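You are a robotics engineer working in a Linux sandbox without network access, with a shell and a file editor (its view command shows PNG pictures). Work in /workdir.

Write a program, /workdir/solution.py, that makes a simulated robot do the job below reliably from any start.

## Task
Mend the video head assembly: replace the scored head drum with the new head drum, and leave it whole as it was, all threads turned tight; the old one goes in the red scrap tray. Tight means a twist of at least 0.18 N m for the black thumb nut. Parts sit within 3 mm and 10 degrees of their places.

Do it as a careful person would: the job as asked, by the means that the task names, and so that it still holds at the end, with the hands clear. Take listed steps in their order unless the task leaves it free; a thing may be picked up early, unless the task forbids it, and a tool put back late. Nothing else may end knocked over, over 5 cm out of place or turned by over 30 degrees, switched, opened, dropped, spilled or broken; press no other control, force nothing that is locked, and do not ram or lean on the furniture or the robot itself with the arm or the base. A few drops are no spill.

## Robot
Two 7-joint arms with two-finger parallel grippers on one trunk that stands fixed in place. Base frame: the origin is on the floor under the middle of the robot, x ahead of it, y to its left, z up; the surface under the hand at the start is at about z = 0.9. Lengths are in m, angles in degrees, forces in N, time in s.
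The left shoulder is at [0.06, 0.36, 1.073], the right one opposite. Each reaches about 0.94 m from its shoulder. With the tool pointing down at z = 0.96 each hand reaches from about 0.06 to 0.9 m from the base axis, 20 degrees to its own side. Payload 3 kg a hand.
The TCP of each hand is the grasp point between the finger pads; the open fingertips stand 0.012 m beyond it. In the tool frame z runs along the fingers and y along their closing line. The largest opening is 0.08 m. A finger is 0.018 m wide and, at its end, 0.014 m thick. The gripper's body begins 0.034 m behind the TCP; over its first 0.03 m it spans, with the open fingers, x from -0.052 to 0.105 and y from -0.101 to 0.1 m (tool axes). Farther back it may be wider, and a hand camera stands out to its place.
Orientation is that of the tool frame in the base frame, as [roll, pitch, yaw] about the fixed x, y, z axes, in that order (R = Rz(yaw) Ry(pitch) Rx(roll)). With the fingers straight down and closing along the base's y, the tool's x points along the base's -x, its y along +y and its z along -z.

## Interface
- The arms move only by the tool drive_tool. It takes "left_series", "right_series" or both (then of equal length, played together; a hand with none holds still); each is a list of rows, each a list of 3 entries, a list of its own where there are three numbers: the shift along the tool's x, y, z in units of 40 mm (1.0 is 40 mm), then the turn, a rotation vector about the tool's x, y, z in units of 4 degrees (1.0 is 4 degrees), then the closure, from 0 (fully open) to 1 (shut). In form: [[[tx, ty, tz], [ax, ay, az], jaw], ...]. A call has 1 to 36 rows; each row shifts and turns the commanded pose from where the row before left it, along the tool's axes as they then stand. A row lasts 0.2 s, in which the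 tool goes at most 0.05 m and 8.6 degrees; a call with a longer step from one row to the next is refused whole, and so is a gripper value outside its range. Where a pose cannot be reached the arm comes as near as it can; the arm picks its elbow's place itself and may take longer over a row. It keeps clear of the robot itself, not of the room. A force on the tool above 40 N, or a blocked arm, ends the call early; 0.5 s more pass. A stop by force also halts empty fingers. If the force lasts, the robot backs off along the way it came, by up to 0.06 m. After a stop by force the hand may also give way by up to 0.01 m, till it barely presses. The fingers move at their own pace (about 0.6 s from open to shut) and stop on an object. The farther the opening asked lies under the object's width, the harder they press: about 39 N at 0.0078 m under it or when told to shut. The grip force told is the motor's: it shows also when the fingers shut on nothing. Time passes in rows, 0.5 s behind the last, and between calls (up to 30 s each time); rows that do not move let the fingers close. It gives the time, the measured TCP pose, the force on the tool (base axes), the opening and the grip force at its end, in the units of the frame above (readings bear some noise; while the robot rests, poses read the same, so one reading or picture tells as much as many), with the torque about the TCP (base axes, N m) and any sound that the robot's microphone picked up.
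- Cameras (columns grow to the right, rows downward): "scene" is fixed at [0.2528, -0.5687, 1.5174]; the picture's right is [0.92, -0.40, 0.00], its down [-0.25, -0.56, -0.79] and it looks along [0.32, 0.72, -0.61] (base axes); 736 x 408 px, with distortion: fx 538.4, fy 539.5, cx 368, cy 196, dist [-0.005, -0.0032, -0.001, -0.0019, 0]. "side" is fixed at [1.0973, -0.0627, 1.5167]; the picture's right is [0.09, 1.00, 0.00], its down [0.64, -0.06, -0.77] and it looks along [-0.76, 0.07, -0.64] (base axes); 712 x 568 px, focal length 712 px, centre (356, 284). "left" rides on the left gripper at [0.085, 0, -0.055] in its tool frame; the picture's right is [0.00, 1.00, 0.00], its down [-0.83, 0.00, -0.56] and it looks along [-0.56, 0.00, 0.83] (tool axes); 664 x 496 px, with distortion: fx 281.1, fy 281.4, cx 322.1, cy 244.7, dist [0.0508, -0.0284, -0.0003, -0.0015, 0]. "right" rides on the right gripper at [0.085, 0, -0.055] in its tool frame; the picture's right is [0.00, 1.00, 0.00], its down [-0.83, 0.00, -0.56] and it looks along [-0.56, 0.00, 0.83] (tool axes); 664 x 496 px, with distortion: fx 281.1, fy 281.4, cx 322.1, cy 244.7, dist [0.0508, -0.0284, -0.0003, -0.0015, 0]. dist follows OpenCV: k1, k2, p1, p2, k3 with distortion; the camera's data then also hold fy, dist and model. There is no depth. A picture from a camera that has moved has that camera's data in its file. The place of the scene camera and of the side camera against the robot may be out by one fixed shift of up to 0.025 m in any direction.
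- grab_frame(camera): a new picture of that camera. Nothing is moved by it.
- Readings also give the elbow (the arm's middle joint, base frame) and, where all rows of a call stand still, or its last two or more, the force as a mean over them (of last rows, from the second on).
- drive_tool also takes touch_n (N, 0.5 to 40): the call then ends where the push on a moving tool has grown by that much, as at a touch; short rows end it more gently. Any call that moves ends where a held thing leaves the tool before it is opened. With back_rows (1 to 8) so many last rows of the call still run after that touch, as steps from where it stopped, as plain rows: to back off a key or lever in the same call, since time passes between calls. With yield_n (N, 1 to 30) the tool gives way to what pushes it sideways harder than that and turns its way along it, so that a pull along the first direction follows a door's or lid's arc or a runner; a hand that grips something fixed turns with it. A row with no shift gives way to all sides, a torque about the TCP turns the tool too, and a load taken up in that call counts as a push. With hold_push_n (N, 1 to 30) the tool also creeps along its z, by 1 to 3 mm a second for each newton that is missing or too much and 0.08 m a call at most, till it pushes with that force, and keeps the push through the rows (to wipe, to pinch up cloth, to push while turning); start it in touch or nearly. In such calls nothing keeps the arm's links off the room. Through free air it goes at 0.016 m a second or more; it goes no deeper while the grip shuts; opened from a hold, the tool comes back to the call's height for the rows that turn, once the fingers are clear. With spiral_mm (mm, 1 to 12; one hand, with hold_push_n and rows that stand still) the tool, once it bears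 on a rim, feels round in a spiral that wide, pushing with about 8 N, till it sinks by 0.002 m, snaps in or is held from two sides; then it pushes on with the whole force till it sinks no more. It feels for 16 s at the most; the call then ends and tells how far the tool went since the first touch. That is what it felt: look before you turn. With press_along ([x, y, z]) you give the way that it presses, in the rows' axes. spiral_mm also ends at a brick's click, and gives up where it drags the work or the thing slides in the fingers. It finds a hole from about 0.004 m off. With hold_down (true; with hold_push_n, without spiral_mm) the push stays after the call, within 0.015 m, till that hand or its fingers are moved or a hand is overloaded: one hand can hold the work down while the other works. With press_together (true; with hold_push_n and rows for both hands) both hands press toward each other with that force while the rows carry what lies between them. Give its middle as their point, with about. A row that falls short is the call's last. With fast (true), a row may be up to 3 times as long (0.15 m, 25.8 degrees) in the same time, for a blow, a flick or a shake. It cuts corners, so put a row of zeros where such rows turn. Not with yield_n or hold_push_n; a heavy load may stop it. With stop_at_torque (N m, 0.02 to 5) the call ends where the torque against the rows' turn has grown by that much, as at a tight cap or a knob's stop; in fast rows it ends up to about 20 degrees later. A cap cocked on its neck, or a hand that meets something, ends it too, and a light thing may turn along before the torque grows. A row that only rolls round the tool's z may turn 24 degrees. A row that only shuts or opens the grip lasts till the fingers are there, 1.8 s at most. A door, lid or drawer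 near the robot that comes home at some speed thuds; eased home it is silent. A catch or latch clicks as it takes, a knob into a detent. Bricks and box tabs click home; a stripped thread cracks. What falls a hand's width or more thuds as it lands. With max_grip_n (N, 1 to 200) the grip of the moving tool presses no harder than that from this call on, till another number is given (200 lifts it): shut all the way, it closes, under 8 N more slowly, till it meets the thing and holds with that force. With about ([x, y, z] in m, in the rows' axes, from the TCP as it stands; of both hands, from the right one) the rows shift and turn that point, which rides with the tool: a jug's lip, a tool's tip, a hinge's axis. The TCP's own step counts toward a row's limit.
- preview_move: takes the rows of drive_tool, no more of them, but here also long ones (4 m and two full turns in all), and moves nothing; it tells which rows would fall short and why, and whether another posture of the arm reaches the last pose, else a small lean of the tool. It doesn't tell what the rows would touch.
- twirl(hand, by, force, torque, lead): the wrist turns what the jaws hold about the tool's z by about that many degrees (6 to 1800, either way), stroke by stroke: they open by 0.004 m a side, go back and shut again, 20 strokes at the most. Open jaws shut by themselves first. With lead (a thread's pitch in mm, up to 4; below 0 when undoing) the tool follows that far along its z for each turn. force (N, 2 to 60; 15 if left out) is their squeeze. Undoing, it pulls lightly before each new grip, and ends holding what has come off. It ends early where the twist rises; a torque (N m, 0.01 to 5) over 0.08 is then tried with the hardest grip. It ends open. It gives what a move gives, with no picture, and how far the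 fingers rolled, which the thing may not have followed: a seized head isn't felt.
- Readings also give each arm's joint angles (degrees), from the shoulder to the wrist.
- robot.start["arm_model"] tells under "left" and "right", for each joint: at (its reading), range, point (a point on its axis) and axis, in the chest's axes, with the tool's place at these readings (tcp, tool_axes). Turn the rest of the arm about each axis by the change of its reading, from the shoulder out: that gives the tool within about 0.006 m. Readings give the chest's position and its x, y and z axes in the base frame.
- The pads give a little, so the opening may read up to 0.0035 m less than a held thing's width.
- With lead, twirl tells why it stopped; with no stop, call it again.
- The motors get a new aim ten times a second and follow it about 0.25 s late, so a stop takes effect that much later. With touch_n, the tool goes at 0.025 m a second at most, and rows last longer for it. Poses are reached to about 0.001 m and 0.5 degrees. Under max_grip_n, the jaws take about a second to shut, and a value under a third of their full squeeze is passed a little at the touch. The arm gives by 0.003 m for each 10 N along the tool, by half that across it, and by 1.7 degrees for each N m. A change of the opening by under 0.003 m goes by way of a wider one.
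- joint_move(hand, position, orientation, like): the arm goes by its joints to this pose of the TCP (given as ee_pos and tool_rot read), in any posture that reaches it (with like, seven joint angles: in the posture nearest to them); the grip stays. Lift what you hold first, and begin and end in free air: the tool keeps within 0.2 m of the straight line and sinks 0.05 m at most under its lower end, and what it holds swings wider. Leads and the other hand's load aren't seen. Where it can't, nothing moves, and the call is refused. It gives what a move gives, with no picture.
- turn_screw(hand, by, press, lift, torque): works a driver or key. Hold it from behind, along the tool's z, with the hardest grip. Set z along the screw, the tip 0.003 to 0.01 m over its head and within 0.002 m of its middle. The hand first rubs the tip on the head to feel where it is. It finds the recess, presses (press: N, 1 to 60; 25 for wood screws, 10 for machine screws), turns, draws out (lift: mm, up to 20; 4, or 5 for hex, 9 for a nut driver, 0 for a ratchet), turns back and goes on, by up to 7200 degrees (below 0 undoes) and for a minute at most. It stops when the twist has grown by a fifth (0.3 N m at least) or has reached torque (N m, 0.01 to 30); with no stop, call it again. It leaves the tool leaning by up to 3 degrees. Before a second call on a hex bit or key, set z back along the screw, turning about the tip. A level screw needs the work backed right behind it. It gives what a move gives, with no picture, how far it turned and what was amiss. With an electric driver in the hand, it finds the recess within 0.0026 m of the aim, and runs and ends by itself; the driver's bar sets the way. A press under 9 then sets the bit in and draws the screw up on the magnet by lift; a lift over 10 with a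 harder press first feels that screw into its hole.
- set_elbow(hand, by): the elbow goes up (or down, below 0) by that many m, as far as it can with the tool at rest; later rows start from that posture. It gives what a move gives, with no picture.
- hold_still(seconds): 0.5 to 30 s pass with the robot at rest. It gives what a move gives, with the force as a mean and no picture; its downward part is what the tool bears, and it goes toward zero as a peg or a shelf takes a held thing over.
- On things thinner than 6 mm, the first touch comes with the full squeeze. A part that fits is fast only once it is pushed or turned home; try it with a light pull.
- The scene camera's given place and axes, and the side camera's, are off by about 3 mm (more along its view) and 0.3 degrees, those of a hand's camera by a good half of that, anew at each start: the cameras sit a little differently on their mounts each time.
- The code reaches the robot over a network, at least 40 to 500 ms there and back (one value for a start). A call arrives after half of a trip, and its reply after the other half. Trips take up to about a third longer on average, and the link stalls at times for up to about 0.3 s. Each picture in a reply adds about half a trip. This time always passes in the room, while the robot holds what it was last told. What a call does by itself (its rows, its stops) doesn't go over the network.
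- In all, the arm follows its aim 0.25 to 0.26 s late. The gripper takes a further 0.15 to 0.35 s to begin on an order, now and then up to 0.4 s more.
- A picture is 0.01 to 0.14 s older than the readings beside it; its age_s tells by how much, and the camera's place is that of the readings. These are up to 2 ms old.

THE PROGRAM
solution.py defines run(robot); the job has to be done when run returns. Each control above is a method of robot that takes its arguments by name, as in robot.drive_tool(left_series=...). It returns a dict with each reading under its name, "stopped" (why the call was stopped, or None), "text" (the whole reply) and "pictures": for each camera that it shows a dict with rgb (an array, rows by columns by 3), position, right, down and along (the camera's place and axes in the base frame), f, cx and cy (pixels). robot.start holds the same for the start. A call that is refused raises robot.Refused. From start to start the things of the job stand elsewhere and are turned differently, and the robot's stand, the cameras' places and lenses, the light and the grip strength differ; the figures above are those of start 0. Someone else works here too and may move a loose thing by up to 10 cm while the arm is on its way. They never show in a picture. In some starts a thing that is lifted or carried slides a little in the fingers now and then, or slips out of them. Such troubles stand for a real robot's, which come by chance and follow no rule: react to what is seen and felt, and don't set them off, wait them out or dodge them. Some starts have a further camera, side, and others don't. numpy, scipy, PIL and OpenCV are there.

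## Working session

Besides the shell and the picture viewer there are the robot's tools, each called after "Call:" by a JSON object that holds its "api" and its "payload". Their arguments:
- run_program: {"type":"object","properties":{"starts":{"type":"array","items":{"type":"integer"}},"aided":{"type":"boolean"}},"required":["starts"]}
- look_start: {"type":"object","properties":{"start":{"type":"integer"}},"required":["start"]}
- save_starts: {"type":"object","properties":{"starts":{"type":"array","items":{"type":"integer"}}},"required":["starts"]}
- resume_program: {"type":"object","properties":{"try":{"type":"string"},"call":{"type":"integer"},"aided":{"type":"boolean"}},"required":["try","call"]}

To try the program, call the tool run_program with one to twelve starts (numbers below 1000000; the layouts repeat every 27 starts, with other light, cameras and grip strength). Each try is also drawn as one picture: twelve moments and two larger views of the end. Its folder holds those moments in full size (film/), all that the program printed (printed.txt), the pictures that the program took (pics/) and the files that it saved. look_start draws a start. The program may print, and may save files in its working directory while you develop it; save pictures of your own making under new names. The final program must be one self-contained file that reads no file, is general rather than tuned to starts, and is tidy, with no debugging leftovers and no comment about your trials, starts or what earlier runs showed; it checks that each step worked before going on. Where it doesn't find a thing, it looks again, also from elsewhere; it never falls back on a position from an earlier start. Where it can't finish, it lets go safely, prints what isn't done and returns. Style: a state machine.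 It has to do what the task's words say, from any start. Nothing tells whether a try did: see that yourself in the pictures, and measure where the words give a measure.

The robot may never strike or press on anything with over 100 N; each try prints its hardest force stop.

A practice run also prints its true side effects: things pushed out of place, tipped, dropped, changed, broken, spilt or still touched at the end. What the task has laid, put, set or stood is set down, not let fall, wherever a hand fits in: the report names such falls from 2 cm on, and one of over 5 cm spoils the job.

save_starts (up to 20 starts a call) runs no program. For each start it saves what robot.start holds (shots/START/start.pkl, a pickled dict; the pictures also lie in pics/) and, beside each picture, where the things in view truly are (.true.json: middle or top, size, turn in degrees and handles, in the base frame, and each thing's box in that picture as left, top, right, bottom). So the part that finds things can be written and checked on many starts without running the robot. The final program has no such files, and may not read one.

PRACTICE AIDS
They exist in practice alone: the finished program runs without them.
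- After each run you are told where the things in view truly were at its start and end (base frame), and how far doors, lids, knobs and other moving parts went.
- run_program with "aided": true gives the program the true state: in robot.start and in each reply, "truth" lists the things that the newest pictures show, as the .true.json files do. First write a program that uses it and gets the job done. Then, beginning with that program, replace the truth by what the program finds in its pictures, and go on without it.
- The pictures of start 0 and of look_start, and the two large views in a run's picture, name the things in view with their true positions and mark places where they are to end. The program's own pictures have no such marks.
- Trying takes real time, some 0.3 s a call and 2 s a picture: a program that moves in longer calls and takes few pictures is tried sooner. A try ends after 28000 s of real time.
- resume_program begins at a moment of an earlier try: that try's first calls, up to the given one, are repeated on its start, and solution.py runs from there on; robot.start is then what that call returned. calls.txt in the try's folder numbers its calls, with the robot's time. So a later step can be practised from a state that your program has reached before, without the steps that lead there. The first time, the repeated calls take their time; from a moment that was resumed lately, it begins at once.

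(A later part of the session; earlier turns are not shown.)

Call:
{"api": "run_program", "payload": {"starts": [1,2,3,7,8,9,10,11,12,26], "aided": true}}

```text
start 1: the program crashed; ended at 33 s after 13 calls; force stops 0; side effects: none; picture: runs/019_start1/film.png
truly, at the start (base frame, m): video head stand middle [0.766, 0.114, 0.946], turned -103.0 degrees; new head drum middle [0.807, 0.243, 0.908], turned -16.0 degrees; brass flywheel disc middle [0.765, 0.111, 0.972], turned -103.0 degrees; black thumb nut middle [0.765, 0.111, 0.985], turned -103.0 degrees; orange brush arm middle [0.772, 0.139, 0.991], turned -103.0 degrees; scored head drum middle [0.765, 0.111, 0.958], turned -103.0 degrees; red scrap tray top [0.703, -0.059, 0.904], turned -86.0 degrees; red scrap tray middle [0.703, -0.059, 0.912], turned -86.0 degrees; rechargeable cell middle [0.913, 0.39, 0.93], turned -90.0 degrees; rechargeable cell middle [0.913, 0.34, 0.93], turned -90.0 degrees; rechargeable cell middle [0.913, 0.29, 0.93], turned -90.0 degrees
truly, at the end (base frame, m): video head stand middle [0.766, 0.114, 0.946], turned -103.0 degrees; new head drum middle [0.807, 0.243, 0.908], turned -16.0 degrees; brass flywheel disc middle [0.765, 0.111, 0.972], turned -103.0 degrees; black thumb nut middle [0.765, 0.111, 0.985], turned -103.0 degrees; orange brush arm middle [0.772, 0.139, 0.991], turned -103.0 degrees; scored head drum middle [0.765, 0.111, 0.958], turned -103.0 degrees; red scrap tray top [0.703, -0.059, 0.904], turned -86.0 degrees; lens cap middle [0.95, 0.03, 0.984], turned 0.0 degrees; cell tester test key middle [0.917, 0.19, 0.921], slid to -0.0 (shut 0.0, open 0.002); camera lens middle [0.95, 0.03, 0.937], turned 0.0 degrees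; red scrap tray middle [0.703, -0.059, 0.912], turned -86.0 degrees; cell tester middle [0.95, 0.19, 0.918], turned -90.0 degrees; rechargeable cell middle [0.913, 0.29, 0.93], turned -90.0 degrees; polarising filter middle [0.92, -0.08, 0.903], turned 0.0 degrees; rechargeable cell middle [0.913, 0.34, 0.93], turned -90.0 degrees; cell block middle [0.93, 0.34, 0.912], turned -90.0 degrees
truly, parts that move: cell tester test key slides from 0 (shut) to 2 (open) mm: -0 at the start, -0 to -0 on the way, -0 at the end
Traceback (most recent call last):
  File "solution.py", line 1530, in run
    j=_S['job']=Repair(_Spy(robot)); j.run(); _log('cpu',_tm.process_time())
                                     ~~~~~^^
  File "solution.py", line 823, in run
    state = state()
  File "solution.py", line 1511, in g
    try: r=f(s,*a,**k)
           ~^^^^^^^^^^
  File "solution.py", line 899, in take_off
    arm = self.seize(part, self.stand)
  File "solution.py", line 1334, in seize
    self.calibrate()
    ~~~~~~~~~~~~~~^^
  File "solution.py", line 1516, in g
    if after: after(s,r,*a)
              ~~~~~^^^^^^^^
TypeError: <lambda>() missing 1 required positional argument: 't'

start 2: the program crashed; ended at 36 s after 14 calls; force stops 0; side effects: none; picture: runs/019_start2/film.png
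truly, at the start (base frame, m): video head stand middle [0.688, -0.065, 0.946], turned -111.0 degrees; new head drum middle [0.838, 0.062, 0.908], turned -62.0 degrees; brass flywheel disc middle [0.687, -0.068, 0.972], turned -111.0 degrees; black thumb nut middle [0.687, -0.068, 0.985], turned -111.0 degrees; orange brush arm middle [0.698, -0.041, 0.991], turned -111.0 degrees; scored head drum middle [0.687, -0.068, 0.958], turned -111.0 degrees; red scrap tray top [0.72, -0.241, 0.904], turned -83.0 degrees; red scrap tray middle [0.72, -0.241, 0.912], turned -83.0 degrees; lens cloth middle [0.723, -0.422, 0.9]; rechargeable cell middle [0.913, 0.14, 0.93], turned -90.0 degrees; rechargeable cell middle [0.913, 0.19, 0.93], turned -90.0 degrees
truly, at the end (base frame, m): video head stand middle [0.688, -0.065, 0.946], turned -111.0 degrees; new head drum middle [0.838, 0.062, 0.908], turned -62.0 degrees; brass flywheel disc middle [0.687, -0.068, 0.972], turned -111.0 degrees; black thumb nut middle [0.687, -0.068, 0.985], turned -111.0 degrees; orange brush arm middle [0.698, -0.041, 0.991], turned -111.0 degrees; scored head drum middle [0.687, -0.068, 0.958], turned -111.0 degrees; red scrap tray top [0.72, -0.241, 0.904], turned -83.0 degrees; red scrap tray middle [0.72, -0.241, 0.912], turned -83.0 degrees; lens cap middle [0.95, -0.12, 0.984], turned 0.0 degrees; cell tester test key middle [0.917, 0.04, 0.921], slid to -0.0 (shut 0.0, open 0.002); camera lens middle [0.95, -0.12, 0.937], turned 0.0 degrees; polarising filter middle [0.92, -0.23, 0.903], turned 0.0 degrees; cell tester middle [0.95, 0.04, 0.918], turned -90.0 degrees; rechargeable cell middle [0.913, 0.14, 0.93], turned -90.0 degrees; lens cloth middle [0.723, -0.422, 0.9]; rechargeable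 cell middle [0.913, 0.19, 0.93], turned -90.0 degrees
truly, parts that move: media drawer slides from 0 (shut) to 360 (open) mm: 0 at the start, 0 to 0 on the way, 0 at the end; cell tester test key slides from 0 (shut) to 2 (open) mm: -0 at the start, -0 to -0 on the way, -0 at the end
Traceback (most recent call last):
  File "solution.py", line 1530, in run
    j=_S['job']=Repair(_Spy(robot)); j.run(); _log('cpu',_tm.process_time())
                                     ~~~~~^^
  File "solution.py", line 823, in run
    state = state()
  File "solution.py", line 1511, in g
    try: r=f(s,*a,**k)
           ~^^^^^^^^^^
  File "solution.py", line 899, in take_off
    arm = self.seize(part, self.stand)
  File "solution.py", line 1334, in seize
    self.calibrate()
    ~~~~~~~~~~~~~~^^
  File "solution.py", line 1516, in g
    if after: after(s,r,*a)
              ~~~~~^^^^^^^^
TypeError: <lambda>() missing 1 required positional argument: 't'

start 3: the program crashed; ended at 34 s after 13 calls; force stops 0; side effects: none; picture: runs/019_start3/film.png
truly, at the start (base frame, m): video head stand middle [0.637, -0.094, 0.946], turned -111.0 degrees; new head drum middle [0.79, -0.008, 0.908], turned 127.0 degrees; brass flywheel disc middle [0.636, -0.097, 0.972], turned -111.0 degrees; black thumb nut middle [0.636, -0.097, 0.985], turned -111.0 degrees; orange brush arm middle [0.646, -0.07, 0.991], turned -111.0 degrees; scored head drum middle [0.636, -0.097, 0.958], turned -111.0 degrees; red scrap tray top [0.783, -0.135, 0.904], turned -172.0 degrees; rechargeable cell middle [0.863, 0.19, 0.93], turned -90.0 degrees; rechargeable cell middle [0.863, 0.14, 0.93], turned -90.0 degrees; camera battery middle [0.87, 0.28, 0.936], turned -90.0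 degrees; rechargeable cell middle [0.863, 0.09, 0.93], turned -90.0 degrees; lens cloth middle [0.673, -0.472, 0.9]; rechargeable cell middle [0.897, 0.19, 0.93], turned -90.0 degrees; cell block middle [0.88, 0.14, 0.912], turned -90.0 degrees; rechargeable cell middle [0.897, 0.14, 0.93], turned -90.0 degrees; camera battery middle [0.87, 0.35, 0.936], turned -90.0 degrees
truly, at the end (base frame, m): video head stand middle [0.637, -0.094, 0.946], turned -111.0 degrees; new head drum middle [0.79, -0.008, 0.908], turned 127.0 degrees; brass flywheel disc middle [0.636, -0.097, 0.972], turned -111.0 degrees; black thumb nut middle [0.636, -0.097, 0.985], turned -111.0 degrees; orange brush arm middle [0.646, -0.07, 0.991], turned -111.0 degrees; scored head drum middle [0.636, -0.097, 0.958], turned -111.0 degrees; red scrap tray top [0.783, -0.135, 0.904], turned -172.0 degrees; red scrap tray middle [0.783, -0.135, 0.912], turned -172.0 degrees; cell tester test key middle [0.867, -0.01, 0.921], slid to -0.0 (shut 0.0, open 0.002); lens cap middle [0.9, -0.17, 0.984], turned 0.0 degrees; camera lens middle [0.9, -0.17, 0.937], turned 0.0 degrees; cell tester middle [0.9, -0.01, 0.918], turned -90.0 degrees; lens cloth middle [0.673, -0.472, 0.9]; rechargeable cell middle [0.863, 0.09, 0.93], turned -90.0 degrees; polarising filter middle [0.87, -0.28, 0.903], turned 0.0 degrees; rechargeable cell middle [0.863, 0.14, 0.93], turned -90.0 degrees
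truly, parts that move: cell tester test key slides from 0 (shut) to 2 (open) mm: -0 at the start, -0 to -0 on the way, -0 at the end
Traceback (most recent call last):
  File "solution.py", line 1530, in run
    j=_S['job']=Repair(_Spy(robot)); j.run(); _log('cpu',_tm.process_time())
                                     ~~~~~^^
  File "solution.py", line 823, in run
    state = state()
  File "solution.py", line 1511, in g
    try: r=f(s,*a,**k)
           ~^^^^^^^^^^
  File "solution.py", line 899, in take_off
    arm = self.seize(part, self.stand)
  File "solution.py", line 1334, in seize
    self.calibrate()
    ~~~~~~~~~~~~~~^^
  File "solution.py", line 1516, in g
    if after: after(s,r,*a)
              ~~~~~^^^^^^^^
TypeError: <lambda>() missing 1 required positional argument: 't'

start 7: the program crashed; ended at 29 s after 13 calls; force stops 0; side effects: none; picture: runs/019_start7/film.png
truly, at the start (base frame, m): video head stand middle [0.576, 0.052, 0.946], turned -77.0 degrees; new head drum middle [0.72, 0.012, 0.908], turned 121.0 degrees; brass flywheel disc middle [0.577, 0.049, 0.972], turned -77.0 degrees; black thumb nut middle [0.577, 0.049, 0.985], turned -77.0 degrees; orange brush arm middle [0.571, 0.077, 0.991], turned -77.0 degrees; scored head drum middle [0.577, 0.049, 0.958], turned -77.0 degrees; red scrap tray top [0.615, -0.145, 0.904], turned -71.0 degrees; lens cloth middle [0.623, -0.322, 0.9]; red scrap tray middle [0.615, -0.145, 0.912], turned -71.0 degrees; cleaning sponge middle [0.83, -0.25, 0.914], turned -90.0 degrees; polarising filter middle [0.82, -0.13, 0.903], turned 0.0 degrees; circuit board middle [0.86, -0.43, 0.908], turned -90.0 degrees; tape drawer middle [0.679, -0.35, 0.775], slid to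 0.0 (shut 0.0, open 0.36); lens cap middle [0.85, -0.02, 0.984], turned 0.0 degrees; camera lens middle [0.85, -0.02, 0.937], turned 0.0 degrees; rechargeable cell middle [0.813, 0.24, 0.93], turned -90.0 degrees
truly, at the end (base frame, m): video head stand middle [0.576, 0.052, 0.946], turned -77.0 degrees; new head drum middle [0.72, 0.012, 0.908], turned 121.0 degrees; brass flywheel disc middle [0.577, 0.049, 0.972], turned -77.0 degrees; black thumb nut middle [0.577, 0.049, 0.985], turned -77.0 degrees; orange brush arm middle [0.571, 0.077, 0.991], turned -77.0 degrees; scored head drum middle [0.577, 0.049, 0.958], turned -77.0 degrees; red scrap tray top [0.615, -0.145, 0.904], turned -71.0 degrees; red scrap tray middle [0.615, -0.145, 0.912], turned -71.0 degrees; cell tester test key middle [0.817, 0.14, 0.921], slid to -0.0 (shut 0.0, open 0.002); lens cap middle [0.85, -0.02, 0.984], turned 0.0 degrees; camera lens middle [0.85, -0.02, 0.937], turned 0.0 degrees; lens cloth middle [0.623, -0.322, 0.9]; cell tester middle [0.85, 0.14, 0.918], turned -90.0 degrees; polarising filter middle [0.82, -0.13, 0.903], turned 0.0 degrees; media drawer middle [0.679, 0.28, 0.775], slid to 0.0 (shut 0.0, open 0.36); cleaning sponge middle [0.83, -0.25, 0.914], turned -90.0 degrees
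truly, parts that move: tape drawer slides from 0 (shut) to 360 (open) mm: 0 at the start, 0 to 0 on the way, 0 at the end; cell tester test key slides from 0 (shut) to 2 (open) mm: -0 at the start, -0 to -0 on the way, -0 at the end; media drawer slides from 0 (shut) to 360 (open) mm: 0 at the start, 0 to 0 on the way, 0 at the end
Traceback (most recent call last):
  File "solution.py", line 1530, in run
    j=_S['job']=Repair(_Spy(robot)); j.run(); _log('cpu',_tm.process_time())
                                     ~~~~~^^
  File "solution.py", line 823, in run
    state = state()
  File "solution.py", line 1511, in g
    try: r=f(s,*a,**k)
           ~^^^^^^^^^^
  File "solution.py", line 899, in take_off
    arm = self.seize(part, self.stand)
  File "solution.py", line 1334, in seize
    self.calibrate()
    ~~~~~~~~~~~~~~^^
  File "solution.py", line 1516, in g
    if after: after(s,r,*a)
              ~~~~~^^^^^^^^
TypeError: <lambda>() missing 1 required positional argument: 't'

start 8: the program crashed; ended at 31 s after 13 calls; force stops 0; side effects: none; picture: runs/019_start8/film.png
truly, at the start (base frame, m): video head stand middle [0.706, -0.038, 0.946], turned -77.0 degrees; new head drum middle [0.655, 0.154, 0.908], turned 162.0 degrees; brass flywheel disc middle [0.707, -0.041, 0.972], turned -77.0 degrees; black thumb nut middle [0.707, -0.041, 0.985], turned -77.0 degrees; orange brush arm middle [0.7, -0.014, 0.991], turned -77.0 degrees; scored head drum middle [0.707, -0.041, 0.958], turned -77.0 degrees; red scrap tray top [0.752, -0.192, 0.904], turned -75.0 degrees; red scrap tray middle [0.752, -0.192, 0.912], turned -75.0 degrees; lens cloth middle [0.673, -0.372, 0.9]
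truly, at the end (base frame, m): video head stand middle [0.706, -0.038, 0.946], turned -77.0 degrees; new head drum middle [0.655, 0.154, 0.908], turned 162.0 degrees; brass flywheel disc middle [0.707, -0.041, 0.972], turned -77.0 degrees; black thumb nut middle [0.707, -0.041, 0.985], turned -77.0 degrees; orange brush arm middle [0.7, -0.014, 0.991], turned -77.0 degrees; scored head drum middle [0.707, -0.041, 0.958], turned -77.0 degrees; red scrap tray top [0.752, -0.192, 0.904], turned -75.0 degrees; lens cap middle [0.9, -0.07, 0.984], turned 0.0 degrees; red scrap tray middle [0.752, -0.192, 0.912], turned -75.0 degrees; camera lens middle [0.9, -0.07, 0.937], turned 0.0 degrees; cell tester test key middle [0.867, 0.09, 0.921], slid to -0.0 (shut 0.0, open 0.002); polarising filter middle [0.87, -0.18, 0.903], turned 0.0 degrees; cell tester middle [0.9, 0.09, 0.918], turned -90.0 degrees; rechargeable cell middle [0.863, 0.19, 0.93], turned -90.0 degrees; lens cloth middle [0.673, -0.372, 0.9]; cleaning sponge middle [0.88, -0.3, 0.914], turned -90.0 degrees
truly, parts that move: cell tester test key slides from 0 (shut) to 2 (open) mm: -0 at the start, -0 to -0 on the way, -0 at the end
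Traceback (most recent call last):
  File "solution.py", line 1530, in run
    j=_S['job']=Repair(_Spy(robot)); j.run(); _log('cpu',_tm.process_time())
                                     ~~~~~^^
  File "solution.py", line 823, in run
    state = state()
  File "solution.py", line 1511, in g
    try: r=f(s,*a,**k)
           ~^^^^^^^^^^
  File "solution.py", line 899, in take_off
    arm = self.seize(part, self.stand)
  File "solution.py", line 1334, in seize
    self.calibrate()
    ~~~~~~~~~~~~~~^^
  File "solution.py", line 1516, in g
    if after: after(s,r,*a)
              ~~~~~^^^^^^^^
TypeError: <lambda>() missing 1 required positional argument: 't'

start 9: the program crashed; ended at 33 s after 13 calls; force stops 0; side effects: none; picture: runs/019_start9/film.png
truly, at the start (base frame, m): video head stand middle [0.68, 0.02, 0.946], turned -91.0 degrees; new head drum middle [0.793, 0.178, 0.908], turned -137.0 degrees; brass flywheel disc middle [0.679, 0.017, 0.972], turned -91.0 degrees; black thumb nut middle [0.679, 0.017, 0.985], turned -91.0 degrees; orange brush arm middle [0.68, 0.046, 0.991], turned -91.0 degrees; scored head drum middle [0.679, 0.017, 0.958], turned -91.0 degrees; red scrap tray top [0.74, -0.13, 0.904], turned -170.0 degrees; red scrap tray middle [0.74, -0.13, 0.912], turned -170.0 degrees; lens cloth middle [0.723, -0.372, 0.9]; lens cap middle [0.95, -0.07, 0.984], turned 0.0 degrees; polarising filter middle [0.92, -0.18, 0.903], turned 0.0 degrees; cleaning sponge middle [0.93, -0.3, 0.914], turned -90.0 degrees; camera lens middle [0.95, -0.07, 0.937], turned 0.0 degrees
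truly, at the end (base frame, m): video head stand middle [0.68, 0.02, 0.946], turned -91.0 degrees; new head drum middle [0.793, 0.178, 0.908], turned -137.0 degrees; brass flywheel disc middle [0.679, 0.017, 0.972], turned -91.0 degrees; black thumb nut middle [0.679, 0.017, 0.985], turned -91.0 degrees; orange brush arm middle [0.68, 0.046, 0.991], turned -91.0 degrees; scored head drum middle [0.679, 0.017, 0.958], turned -91.0 degrees; red scrap tray top [0.74, -0.13, 0.904], turned -170.0 degrees; red scrap tray middle [0.74, -0.13, 0.912], turned -170.0 degrees; cell tester test key middle [0.917, 0.09, 0.921], slid to -0.0 (shut 0.0, open 0.002); lens cap middle [0.95, -0.07, 0.984], turned 0.0 degrees; camera lens middle [0.95, -0.07, 0.937], turned 0.0 degrees; rechargeable cell middle [0.913, 0.19, 0.93], turned -90.0 degrees; cell tester middle [0.95, 0.09, 0.918], turned -90.0 degrees; rechargeable cell middle [0.913, 0.24, 0.93], turned -90.0 degrees; polarising filter middle [0.92, -0.18, 0.903], turned 0.0 degrees; media drawer middle [0.779, 0.23, 0.775], slid to 0.0 (shut 0.0, open 0.36)
truly, parts that move: cell tester test key slides from 0 (shut) to 2 (open) mm: -0 at the start, -0 to -0 on the way, -0 at the end; media drawer slides from 0 (shut) to 360 (open) mm: 0 at the start, 0 to 0 on the way, 0 at the end; tape drawer slides from 0 (shut) to 360 (open) mm: 0 at the start, 0 to 0 on the way, 0 at the end
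Traceback (most recent call last):
  File "solution.py", line 1530, in run
    j=_S['job']=Repair(_Spy(robot)); j.run(); _log('cpu',_tm.process_time())
                                     ~~~~~^^
  File "solution.py", line 823, in run
    state = state()
  File "solution.py", line 1511, in g
    try: r=f(s,*a,**k)
           ~^^^^^^^^^^
  File "solution.py", line 899, in take_off
    arm = self.seize(part, self.stand)
  File "solution.py", line 1334, in seize
    self.calibrate()
    ~~~~~~~~~~~~~~^^
  File "solution.py", line 1516, in g
    if after: after(s,r,*a)
              ~~~~~^^^^^^^^
TypeError: <lambda>() missing 1 required positional argument: 't'

start 10: the program crashed; ended at 32 s after 14 calls; force stops 0; side effects: none; picture: runs/019_start10/film.png
truly, at the start (base frame, m): video head stand middle [0.686, -0.013, 0.946], turned -86.0 degrees; new head drum middle [0.562, 0.058, 0.908], turned -42.0 degrees; brass flywheel disc middle [0.686, -0.016, 0.972], turned -86.0 degrees; black thumb nut middle [0.686, -0.016, 0.985], turned -86.0 degrees; orange brush arm middle [0.684, 0.012, 0.991], turned -86.0 degrees; scored head drum middle [0.686, -0.016, 0.958], turned -86.0 degrees; red scrap tray top [0.703, -0.209, 0.904], turned -91.0 degrees; red scrap tray middle [0.703, -0.209, 0.912], turned -91.0 degrees; lens cloth middle [0.623, -0.372, 0.9]; rechargeable cell middle [0.813, 0.19, 0.93], turned -90.0 degrees; rechargeable cell middle [0.813, 0.24, 0.93], turned -90.0 degrees; lens cap middle [0.85, -0.07, 0.984], turned 0.0 degrees; rechargeable cell middle [0.813, 0.29, 0.93], turned -90.0 degrees; cell tester test key middle [0.817, 0.09, 0.921], slid to -0.0 (shut 0.0, open 0.002); polarising filter middle [0.82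, -0.18, 0.903], turned 0.0 degrees; rechargeable cell middle [0.847, 0.24, 0.93], turned -90.0 degrees
truly, at the end (base frame, m): video head stand middle [0.686, -0.013, 0.946], turned -86.0 degrees; new head drum middle [0.562, 0.058, 0.908], turned -42.0 degrees; brass flywheel disc middle [0.686, -0.016, 0.972], turned -86.0 degrees; black thumb nut middle [0.686, -0.016, 0.985], turned -86.0 degrees; orange brush arm middle [0.684, 0.012, 0.991], turned -86.0 degrees; scored head drum middle [0.686, -0.016, 0.958], turned -86.0 degrees; red scrap tray top [0.703, -0.209, 0.904], turned -91.0 degrees; lens cap middle [0.85, -0.07, 0.984], turned 0.0 degrees; camera lens middle [0.85, -0.07, 0.937], turned 0.0 degrees; cell tester test key middle [0.817, 0.09, 0.921], slid to -0.0 (shut 0.0, open 0.002); red scrap tray middle [0.703, -0.209, 0.912], turned -91.0 degrees; cell tester middle [0.85, 0.09, 0.918], turned -90.0 degrees; polarising filter middle [0.82, -0.18, 0.903], turned 0.0 degrees; rechargeable cell middle [0.813, 0.19, 0.93], turned -90.0 degrees; lens cloth middle [0.623, -0.372, 0.9]; rechargeable cell middle [0.813, 0.24, 0.93], turned -90.0 degrees
truly, parts that move: cell tester test key slides from 0 (shut) to 2 (open) mm: -0 at the start, -0 to -0 on the way, -0 at the end
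Traceback (most recent call last):
  File "solution.py", line 1530, in run
    j=_S['job']=Repair(_Spy(robot)); j.run(); _log('cpu',_tm.process_time())
                                     ~~~~~^^
  File "solution.py", line 823, in run
    state = state()
  File "solution.py", line 1511, in g
    try: r=f(s,*a,**k)
           ~^^^^^^^^^^
  File "solution.py", line 899, in take_off
    arm = self.seize(part, self.stand)
  File "solution.py", line 1334, in seize
    self.calibrate()
    ~~~~~~~~~~~~~~^^
  File "solution.py", line 1516, in g
    if after: after(s,r,*a)
              ~~~~~^^^^^^^^
TypeError: <lambda>() missing 1 required positional argument: 't'

start 11: the program crashed; ended at 35 s after 13 calls; force stops 0; side effects: none; picture: runs/019_start11/film.png
truly, at the start (base frame, m): video head stand middle [0.741, 0.029, 0.946], turned -91.0 degrees; new head drum middle [0.65, 0.165, 0.908], turned -130.0 degrees; brass flywheel disc middle [0.741, 0.026, 0.972], turned -91.0 degrees; black thumb nut middle [0.741, 0.026, 0.985], turned -91.0 degrees; orange brush arm middle [0.742, 0.054, 0.991], turned -91.0 degrees; scored head drum middle [0.741, 0.026, 0.958], turned -91.0 degrees; red scrap tray top [0.723, -0.15, 0.904], turned -107.0 degrees; red scrap tray middle [0.723, -0.15, 0.912], turned -107.0 degrees; lens cloth middle [0.673, -0.322, 0.9]; cleaning sponge middle [0.88, -0.25, 0.914], turned -90.0 degrees; polarising filter middle [0.87, -0.13, 0.903], turned 0.0 degrees; rechargeable cell middle [0.863, 0.24, 0.93], turned -90.0 degrees; rechargeable cell middle [0.863, 0.29, 0.93], turned -90.0 degrees; lens cap middle [0.9, -0.02, 0.984], turned 0.0 degrees; rechargeable cell middle [0.863, 0.34, 0.93], turned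 -90.0 degrees; cell tester test key middle [0.867, 0.14, 0.921], slid to -0.0 (shut 0.0, open 0.002)
truly, at the end (base frame, m): video head stand middle [0.741, 0.029, 0.946], turned -91.0 degrees; new head drum middle [0.65, 0.165, 0.908], turned -130.0 degrees; brass flywheel disc middle [0.741, 0.026, 0.972], turned -91.0 degrees; black thumb nut middle [0.741, 0.026, 0.985], turned -91.0 degrees; orange brush arm middle [0.742, 0.054, 0.991], turned -91.0 degrees; scored head drum middle [0.741, 0.026, 0.958], turned -91.0 degrees; red scrap tray top [0.723, -0.15, 0.904], turned -107.0 degrees; lens cap middle [0.9, -0.02, 0.984], turned 0.0 degrees; camera lens middle [0.9, -0.02, 0.937], turned 0.0 degrees; cell tester test key middle [0.867, 0.14, 0.921], slid to -0.0 (shut 0.0, open 0.002); red scrap tray middle [0.723, -0.15, 0.912], turned -107.0 degrees; cell tester middle [0.9, 0.14, 0.918], turned -90.0 degrees; polarising filter middle [0.87, -0.13, 0.903], turned 0.0 degrees; rechargeable cell middle [0.863, 0.24, 0.93], turned -90.0 degrees; rechargeable cell middle [0.863, 0.29, 0.93], turned -90.0 degrees; cell block middle [0.88, 0.29, 0.912], turned -90.0 degrees
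truly, parts that move: cell tester test key slides from 0 (shut) to 2 (open) mm: -0 at the start, -0 to -0 on the way, -0 at the end
Traceback (most recent call last):
  File "solution.py", line 1530, in run
    j=_S['job']=Repair(_Spy(robot)); j.run(); _log('cpu',_tm.process_time())
                                     ~~~~~^^
  File "solution.py", line 823, in run
    state = state()
  File "solution.py", line 1511, in g
    try: r=f(s,*a,**k)
           ~^^^^^^^^^^
  File "solution.py", line 899, in take_off
    arm = self.seize(part, self.stand)
  File "solution.py", line 1334, in seize
    self.calibrate()
    ~~~~~~~~~~~~~~^^
  File "solution.py", line 1516, in g
    if after: after(s,r,*a)
              ~~~~~^^^^^^^^
TypeError: <lambda>() missing 1 required positional argument: 't'

start 12: the program crashed; ended at 35 s after 13 calls; force stops 0; side effects: none; picture: runs/019_start12/film.png
truly, at the start (base frame, m): video head stand middle [0.674, 0.109, 0.946], turned -85.0 degrees; new head drum middle [0.687, -0.026, 0.908], turned -23.0 degrees; brass flywheel disc middle [0.674, 0.106, 0.972], turned -85.0 degrees; black thumb nut middle [0.674, 0.106, 0.985], turned -85.0 degrees; orange brush arm middle [0.671, 0.135, 0.991], turned -85.0 degrees; scored head drum middle [0.674, 0.106, 0.958], turned -85.0 degrees; red scrap tray top [0.791, -0.147, 0.904], turned -100.0 degrees; lens cloth middle [0.723, -0.322, 0.9]; red scrap tray middle [0.791, -0.147, 0.912], turned -100.0 degrees; rechargeable cell middle [0.913, 0.29, 0.93], turned -90.0 degrees; rechargeable cell middle [0.913, 0.24, 0.93], turned -90.0 degrees; rechargeable cell middle [0.913, 0.34, 0.93], turned -90.0 degrees
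truly, at the end (base frame, m): video head stand middle [0.674, 0.109, 0.946], turned -85.0 degrees; new head drum middle [0.687, -0.026, 0.908], turned -23.0 degrees; brass flywheel disc middle [0.674, 0.106, 0.972], turned -85.0 degrees; black thumb nut middle [0.674, 0.106, 0.985], turned -85.0 degrees; orange brush arm middle [0.671, 0.135, 0.991], turned -85.0 degrees; scored head drum middle [0.674, 0.106, 0.958], turned -85.0 degrees; red scrap tray top [0.791, -0.147, 0.904], turned -100.0 degrees; cell tester test key middle [0.917, 0.14, 0.921], slid to -0.0 (shut 0.0, open 0.002); rechargeable cell middle [0.913, 0.24, 0.93], turned -90.0 degrees; lens cap middle [0.95, -0.02, 0.984], turned 0.0 degrees; red scrap tray middle [0.791, -0.147, 0.912], turned -100.0 degrees; cell tester middle [0.95, 0.14, 0.918], turned -90.0 degrees; camera lens middle [0.95, -0.02, 0.937], turned 0.0 degrees; rechargeable cell middle [0.913, 0.29, 0.93], turned -90.0 degrees; media drawer middle [0.779, 0.28, 0.775], slid to 0.0 (shut 0.0, open 0.36); cell block middle [0.93, 0.29, 0.912], turned -90.0 degrees
truly, parts that move: cell tester test key slides from 0 (shut) to 2 (open) mm: -0 at the start, -0 to -0 on the way, -0 at the end; media drawer slides from 0 (shut) to 360 (open) mm: 0 at the start, 0 to 0 on the way, 0 at the end
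Traceback (most recent call last):
  File "solution.py", line 1530, in run
    j=_S['job']=Repair(_Spy(robot)); j.run(); _log('cpu',_tm.process_time())
                                     ~~~~~^^
  File "solution.py", line 823, in run
    state = state()
  File "solution.py", line 1511, in g
    try: r=f(s,*a,**k)
           ~^^^^^^^^^^
  File "solution.py", line 899, in take_off
    arm = self.seize(part, self.stand)
  File "solution.py", line 1334, in seize
    self.calibrate()
    ~~~~~~~~~~~~~~^^
  File "solution.py", line 1516, in g
    if after: after(s,r,*a)
              ~~~~~^^^^^^^^
TypeError: <lambda>() missing 1 required positional argument: 't'

start 26: the program crashed; ended at 32 s after 13 calls; force stops 0; side effects: none; picture: runs/019_start26/film.png
truly, at the start (base frame, m): video head stand middle [0.568, -0.086, 0.946], turned -83.0 degrees; new head drum middle [0.766, -0.101, 0.908], turned -82.0 degrees; brass flywheel disc middle [0.569, -0.089, 0.972], turned -83.0 degrees; black thumb nut middle [0.569, -0.089, 0.985], turned -83.0 degrees; orange brush arm middle [0.565, -0.061, 0.991], turned -83.0 degrees; scored head drum middle [0.569, -0.089, 0.958], turned -83.0 degrees; red scrap tray top [0.713, -0.262, 0.904], turned -92.0 degrees; lens cloth middle [0.623, -0.422, 0.9]; rechargeable cell middle [0.813, 0.14, 0.93], turned -90.0 degrees; cell tester test key middle [0.817, 0.04, 0.921], slid to -0.0 (shut 0.0, open 0.002); rechargeable cell middle [0.813, 0.19, 0.93], turned -90.0 degrees
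truly, at the end (base frame, m): video head stand middle [0.568, -0.086, 0.946], turned -83.0 degrees; new head drum middle [0.766, -0.101, 0.908], turned -82.0 degrees; brass flywheel disc middle [0.569, -0.089, 0.972], turned -83.0 degrees; black thumb nut middle [0.569, -0.089, 0.985], turned -83.0 degrees; orange brush arm middle [0.565, -0.061, 0.991], turned -83.0 degrees; scored head drum middle [0.569, -0.089, 0.958], turned -83.0 degrees; red scrap tray top [0.713, -0.262, 0.904], turned -92.0 degrees; red scrap tray middle [0.713, -0.262, 0.912], turned -92.0 degrees; lens cloth middle [0.623, -0.422, 0.9]; lens cap middle [0.85, -0.12, 0.984], turned 0.0 degrees; camera lens middle [0.85, -0.12, 0.937], turned 0.0 degrees; cell tester test key middle [0.817, 0.04, 0.921], slid to -0.0 (shut 0.0, open 0.002); polarising filter middle [0.82, -0.23, 0.903], turned 0.0 degrees; cell tester middle [0.85, 0.04, 0.918], turned -90.0 degrees; rechargeable cell middle [0.813, 0.14, 0.93], turned -90.0 degrees; rechargeable cell middle [0.813, 0.19, 0.93], turned -90.0 degrees
truly, parts that move: cell tester test key slides from 0 (shut) to 2 (open) mm: -0 at the start, -0 to -0 on the way, -0 at the end
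Traceback (most recent call last):
  File "solution.py", line 1530, in run
    j=_S['job']=Repair(_Spy(robot)); j.run(); _log('cpu',_tm.process_time())
                                     ~~~~~^^
  File "solution.py", line 823, in run
    state = state()
  File "solution.py", line 1511, in g
    try: r=f(s,*a,**k)
           ~^^^^^^^^^^
  File "solution.py", line 899, in take_off
    arm = self.seize(part, self.stand)
  File "solution.py", line 1334, in seize
    self.calibrate()
    ~~~~~~~~~~~~~~^^
  File "solution.py", line 1516, in g
    if after: after(s,r,*a)
              ~~~~~^^^^^^^^
TypeError: <lambda>() missing 1 required positional argument: 't'
```

```bash
cd /workdir && cat dev/debug.py && cat build.sh && wc -l src/*.py
```

```text
# DEBUG
import pickle as _pk, time as _tm, traceback as _tb
np.set_printoptions(precision=1,suppress=True,linewidth=200)
_L=open('log.txt','w'); _S=dict(n=0,job=None)
_N={'stand':'video head stand','scrap tray':'red scrap tray','new drum':'new head drum','scored drum':'scored head drum','flywheel':'brass flywheel disc','thumb nut':'black thumb nut','brush arm':'orange brush arm'}
def _log(*a):
    print(*a,file=_L,flush=True)
class _Spy:
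    def __init__(s,r): s.r=r; s.start=r.start; s.Refused=r.Refused; s.truth=None
    def __getattr__(s,name):
        def f(**kw):
            r=getattr(s.r,name)(**kw); _S['n']+=1
            if name=='grab_frame':
                s.truth=r.get('truth'); j=_S['job']; h=kw['camera']; p=dict(r['pictures'][h]); p['rgb']=cv2.imencode('.png',p['rgb'])[1]
                a=[a for a in j.arms if a.name==h][0]
                _pk.dump((p,{k:v for k,v in a.readings.items() if k not in('pictures','truth','arm_model')},s.truth,a.mount.copy(),{t.name:(t.place,t.pose and (t.pose.position,t.pose.rotation)) for t in j.things}),open(f"k_{_S['n']:03d}{h[0]}.pkl",'wb'))
                _log(f"  {_S['n']} look {h}")
                return r
            h='left' if 'left_series' in kw or kw.get('hand')=='left' else 'right'
            if name=='hold_still': h=_S['job'].arm.name
            extra=[l[:200] for l in r['text'].split('\n') if l and not l.startswith(('left_','right_','time_s','chest','left joints allow','right joints allow','stops so far','truth'))]
            o={k:(len(v) if 'series' in k else v) for k,v in kw.items() if k!='hand'}
            _log(f"  {_S['n']} t={r.get('time_s')} {name[:5]} {' '.join(f'{k[:5]}={v}' for k,v in o.items())} p={r[h+'_ee_pos']} r={r[h+'_tool_rot']} F={r[h+'_wrist_force']} w={r[h+'_gripper_width']}",' | '.join(extra))
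            return r
        return f
def _diff(j,t,pose=None):
    pose=pose or t.pose
    for x in j.robot.truth or []:
        if x['name']==_N[t.name] and 'centre' in x and 'tilt' in x:
            c={'stand':[-0.003,0,0.046],'brush arm':[0.0235,0,0.01],'scrap tray':[0,0,0.012],'thumb nut':[0,0,0.007]}.get(t.name,[0,0,t.height/2])
            return f"err={(pose.to_base(c)-x['centre'])*1000} yaw={wrap(pose.yaw-x['yaw'],t.period or 360):.1f} lean={pose.lean:.1f}/{x['tilt']}"
    return 'no truth'
def _wrap(name,after=None):
    f=getattr(Repair,name)
    def g(s,*a,**k):
        t0=_tm.process_time()
        if not after: _log(f"== {name} {s.part.name if s.steps and s.part else ''}")
        try: r=f(s,*a,**k)
        except Exception as e:
            _log(f"  !! {name}: {type(e).__name__} {e}")
            if not isinstance(e,(Setback,Unfinished)): _log(_tb.format_exc())
            raise
        if after: after(s,r,*a)
        return r
    setattr(Repair,name,g)
for _n in 'survey find take_off pick_up park regrasp scrap install confirm inspect give_up'.split(): _wrap(_n)
_fit=fit
def fit(*a,**k):
    m=_fit(*a,**k); _S['m']=m; return m
_wrap('locate',lambda s,r,t,v:_log(f"  LOC {t.name} {_S['m'].share:.2f}/{_S['m'].shown} {_diff(s,t)}"))
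_wrap('calibrate',lambda s,r,t:_log(f"  CAL {_S['m'].share:.2f} {s.arm.mount[:3]*1000} {_diff(s,t)} edge={s.room.edge:.3f}"))
_wrap('has_slid',lambda s,r,v:_log(f"  HOLD {r} {s.arm.part.name} believed {_diff(s,s.arm.part)} last {_S['m'].share:.2f}/{_S['m'].shown} {_diff(s,s.arm.part,_S['m'].pose)}"))
_wrap('sits_on_stand',lambda s,r,t,v:_log(f"  SITS {t.name} {r} {_S['m'].share:.2f}/{_S['m'].shown} {_diff(s,t,_S['m'].pose)}"))
_st=lambda tag:(lambda s,r,*a:_log(f"  {tag} {r.arm.name} {r.position*1000} yaw={r.yaw:.0f} tilt={r.tilt:.0f} cost={r.cost:.2f}"))
_wrap('grasp_for',_st('GRASP')); _wrap('parking',_st('SPOT')); _wrap('aim',_st('GOAL'))
def run(robot):
    j=_S['job']=Repair(_Spy(robot)); j.run(); _log('cpu',_tm.process_time())
cd /workdir; cat src/a_things.py src/b_sight.py src/c_room.py src/d_arm.py src/e_job.py > final.py
if [ "$1" = final ]; then cp final.py solution.py; else cat final.py dev/debug.py $2 > solution.py; fi
  190 src/a_things.py
  296 src/b_sight.py
   98 src/c_room.py
  174 src/d_arm.py
  713 src/e_job.py
 1471 total
```

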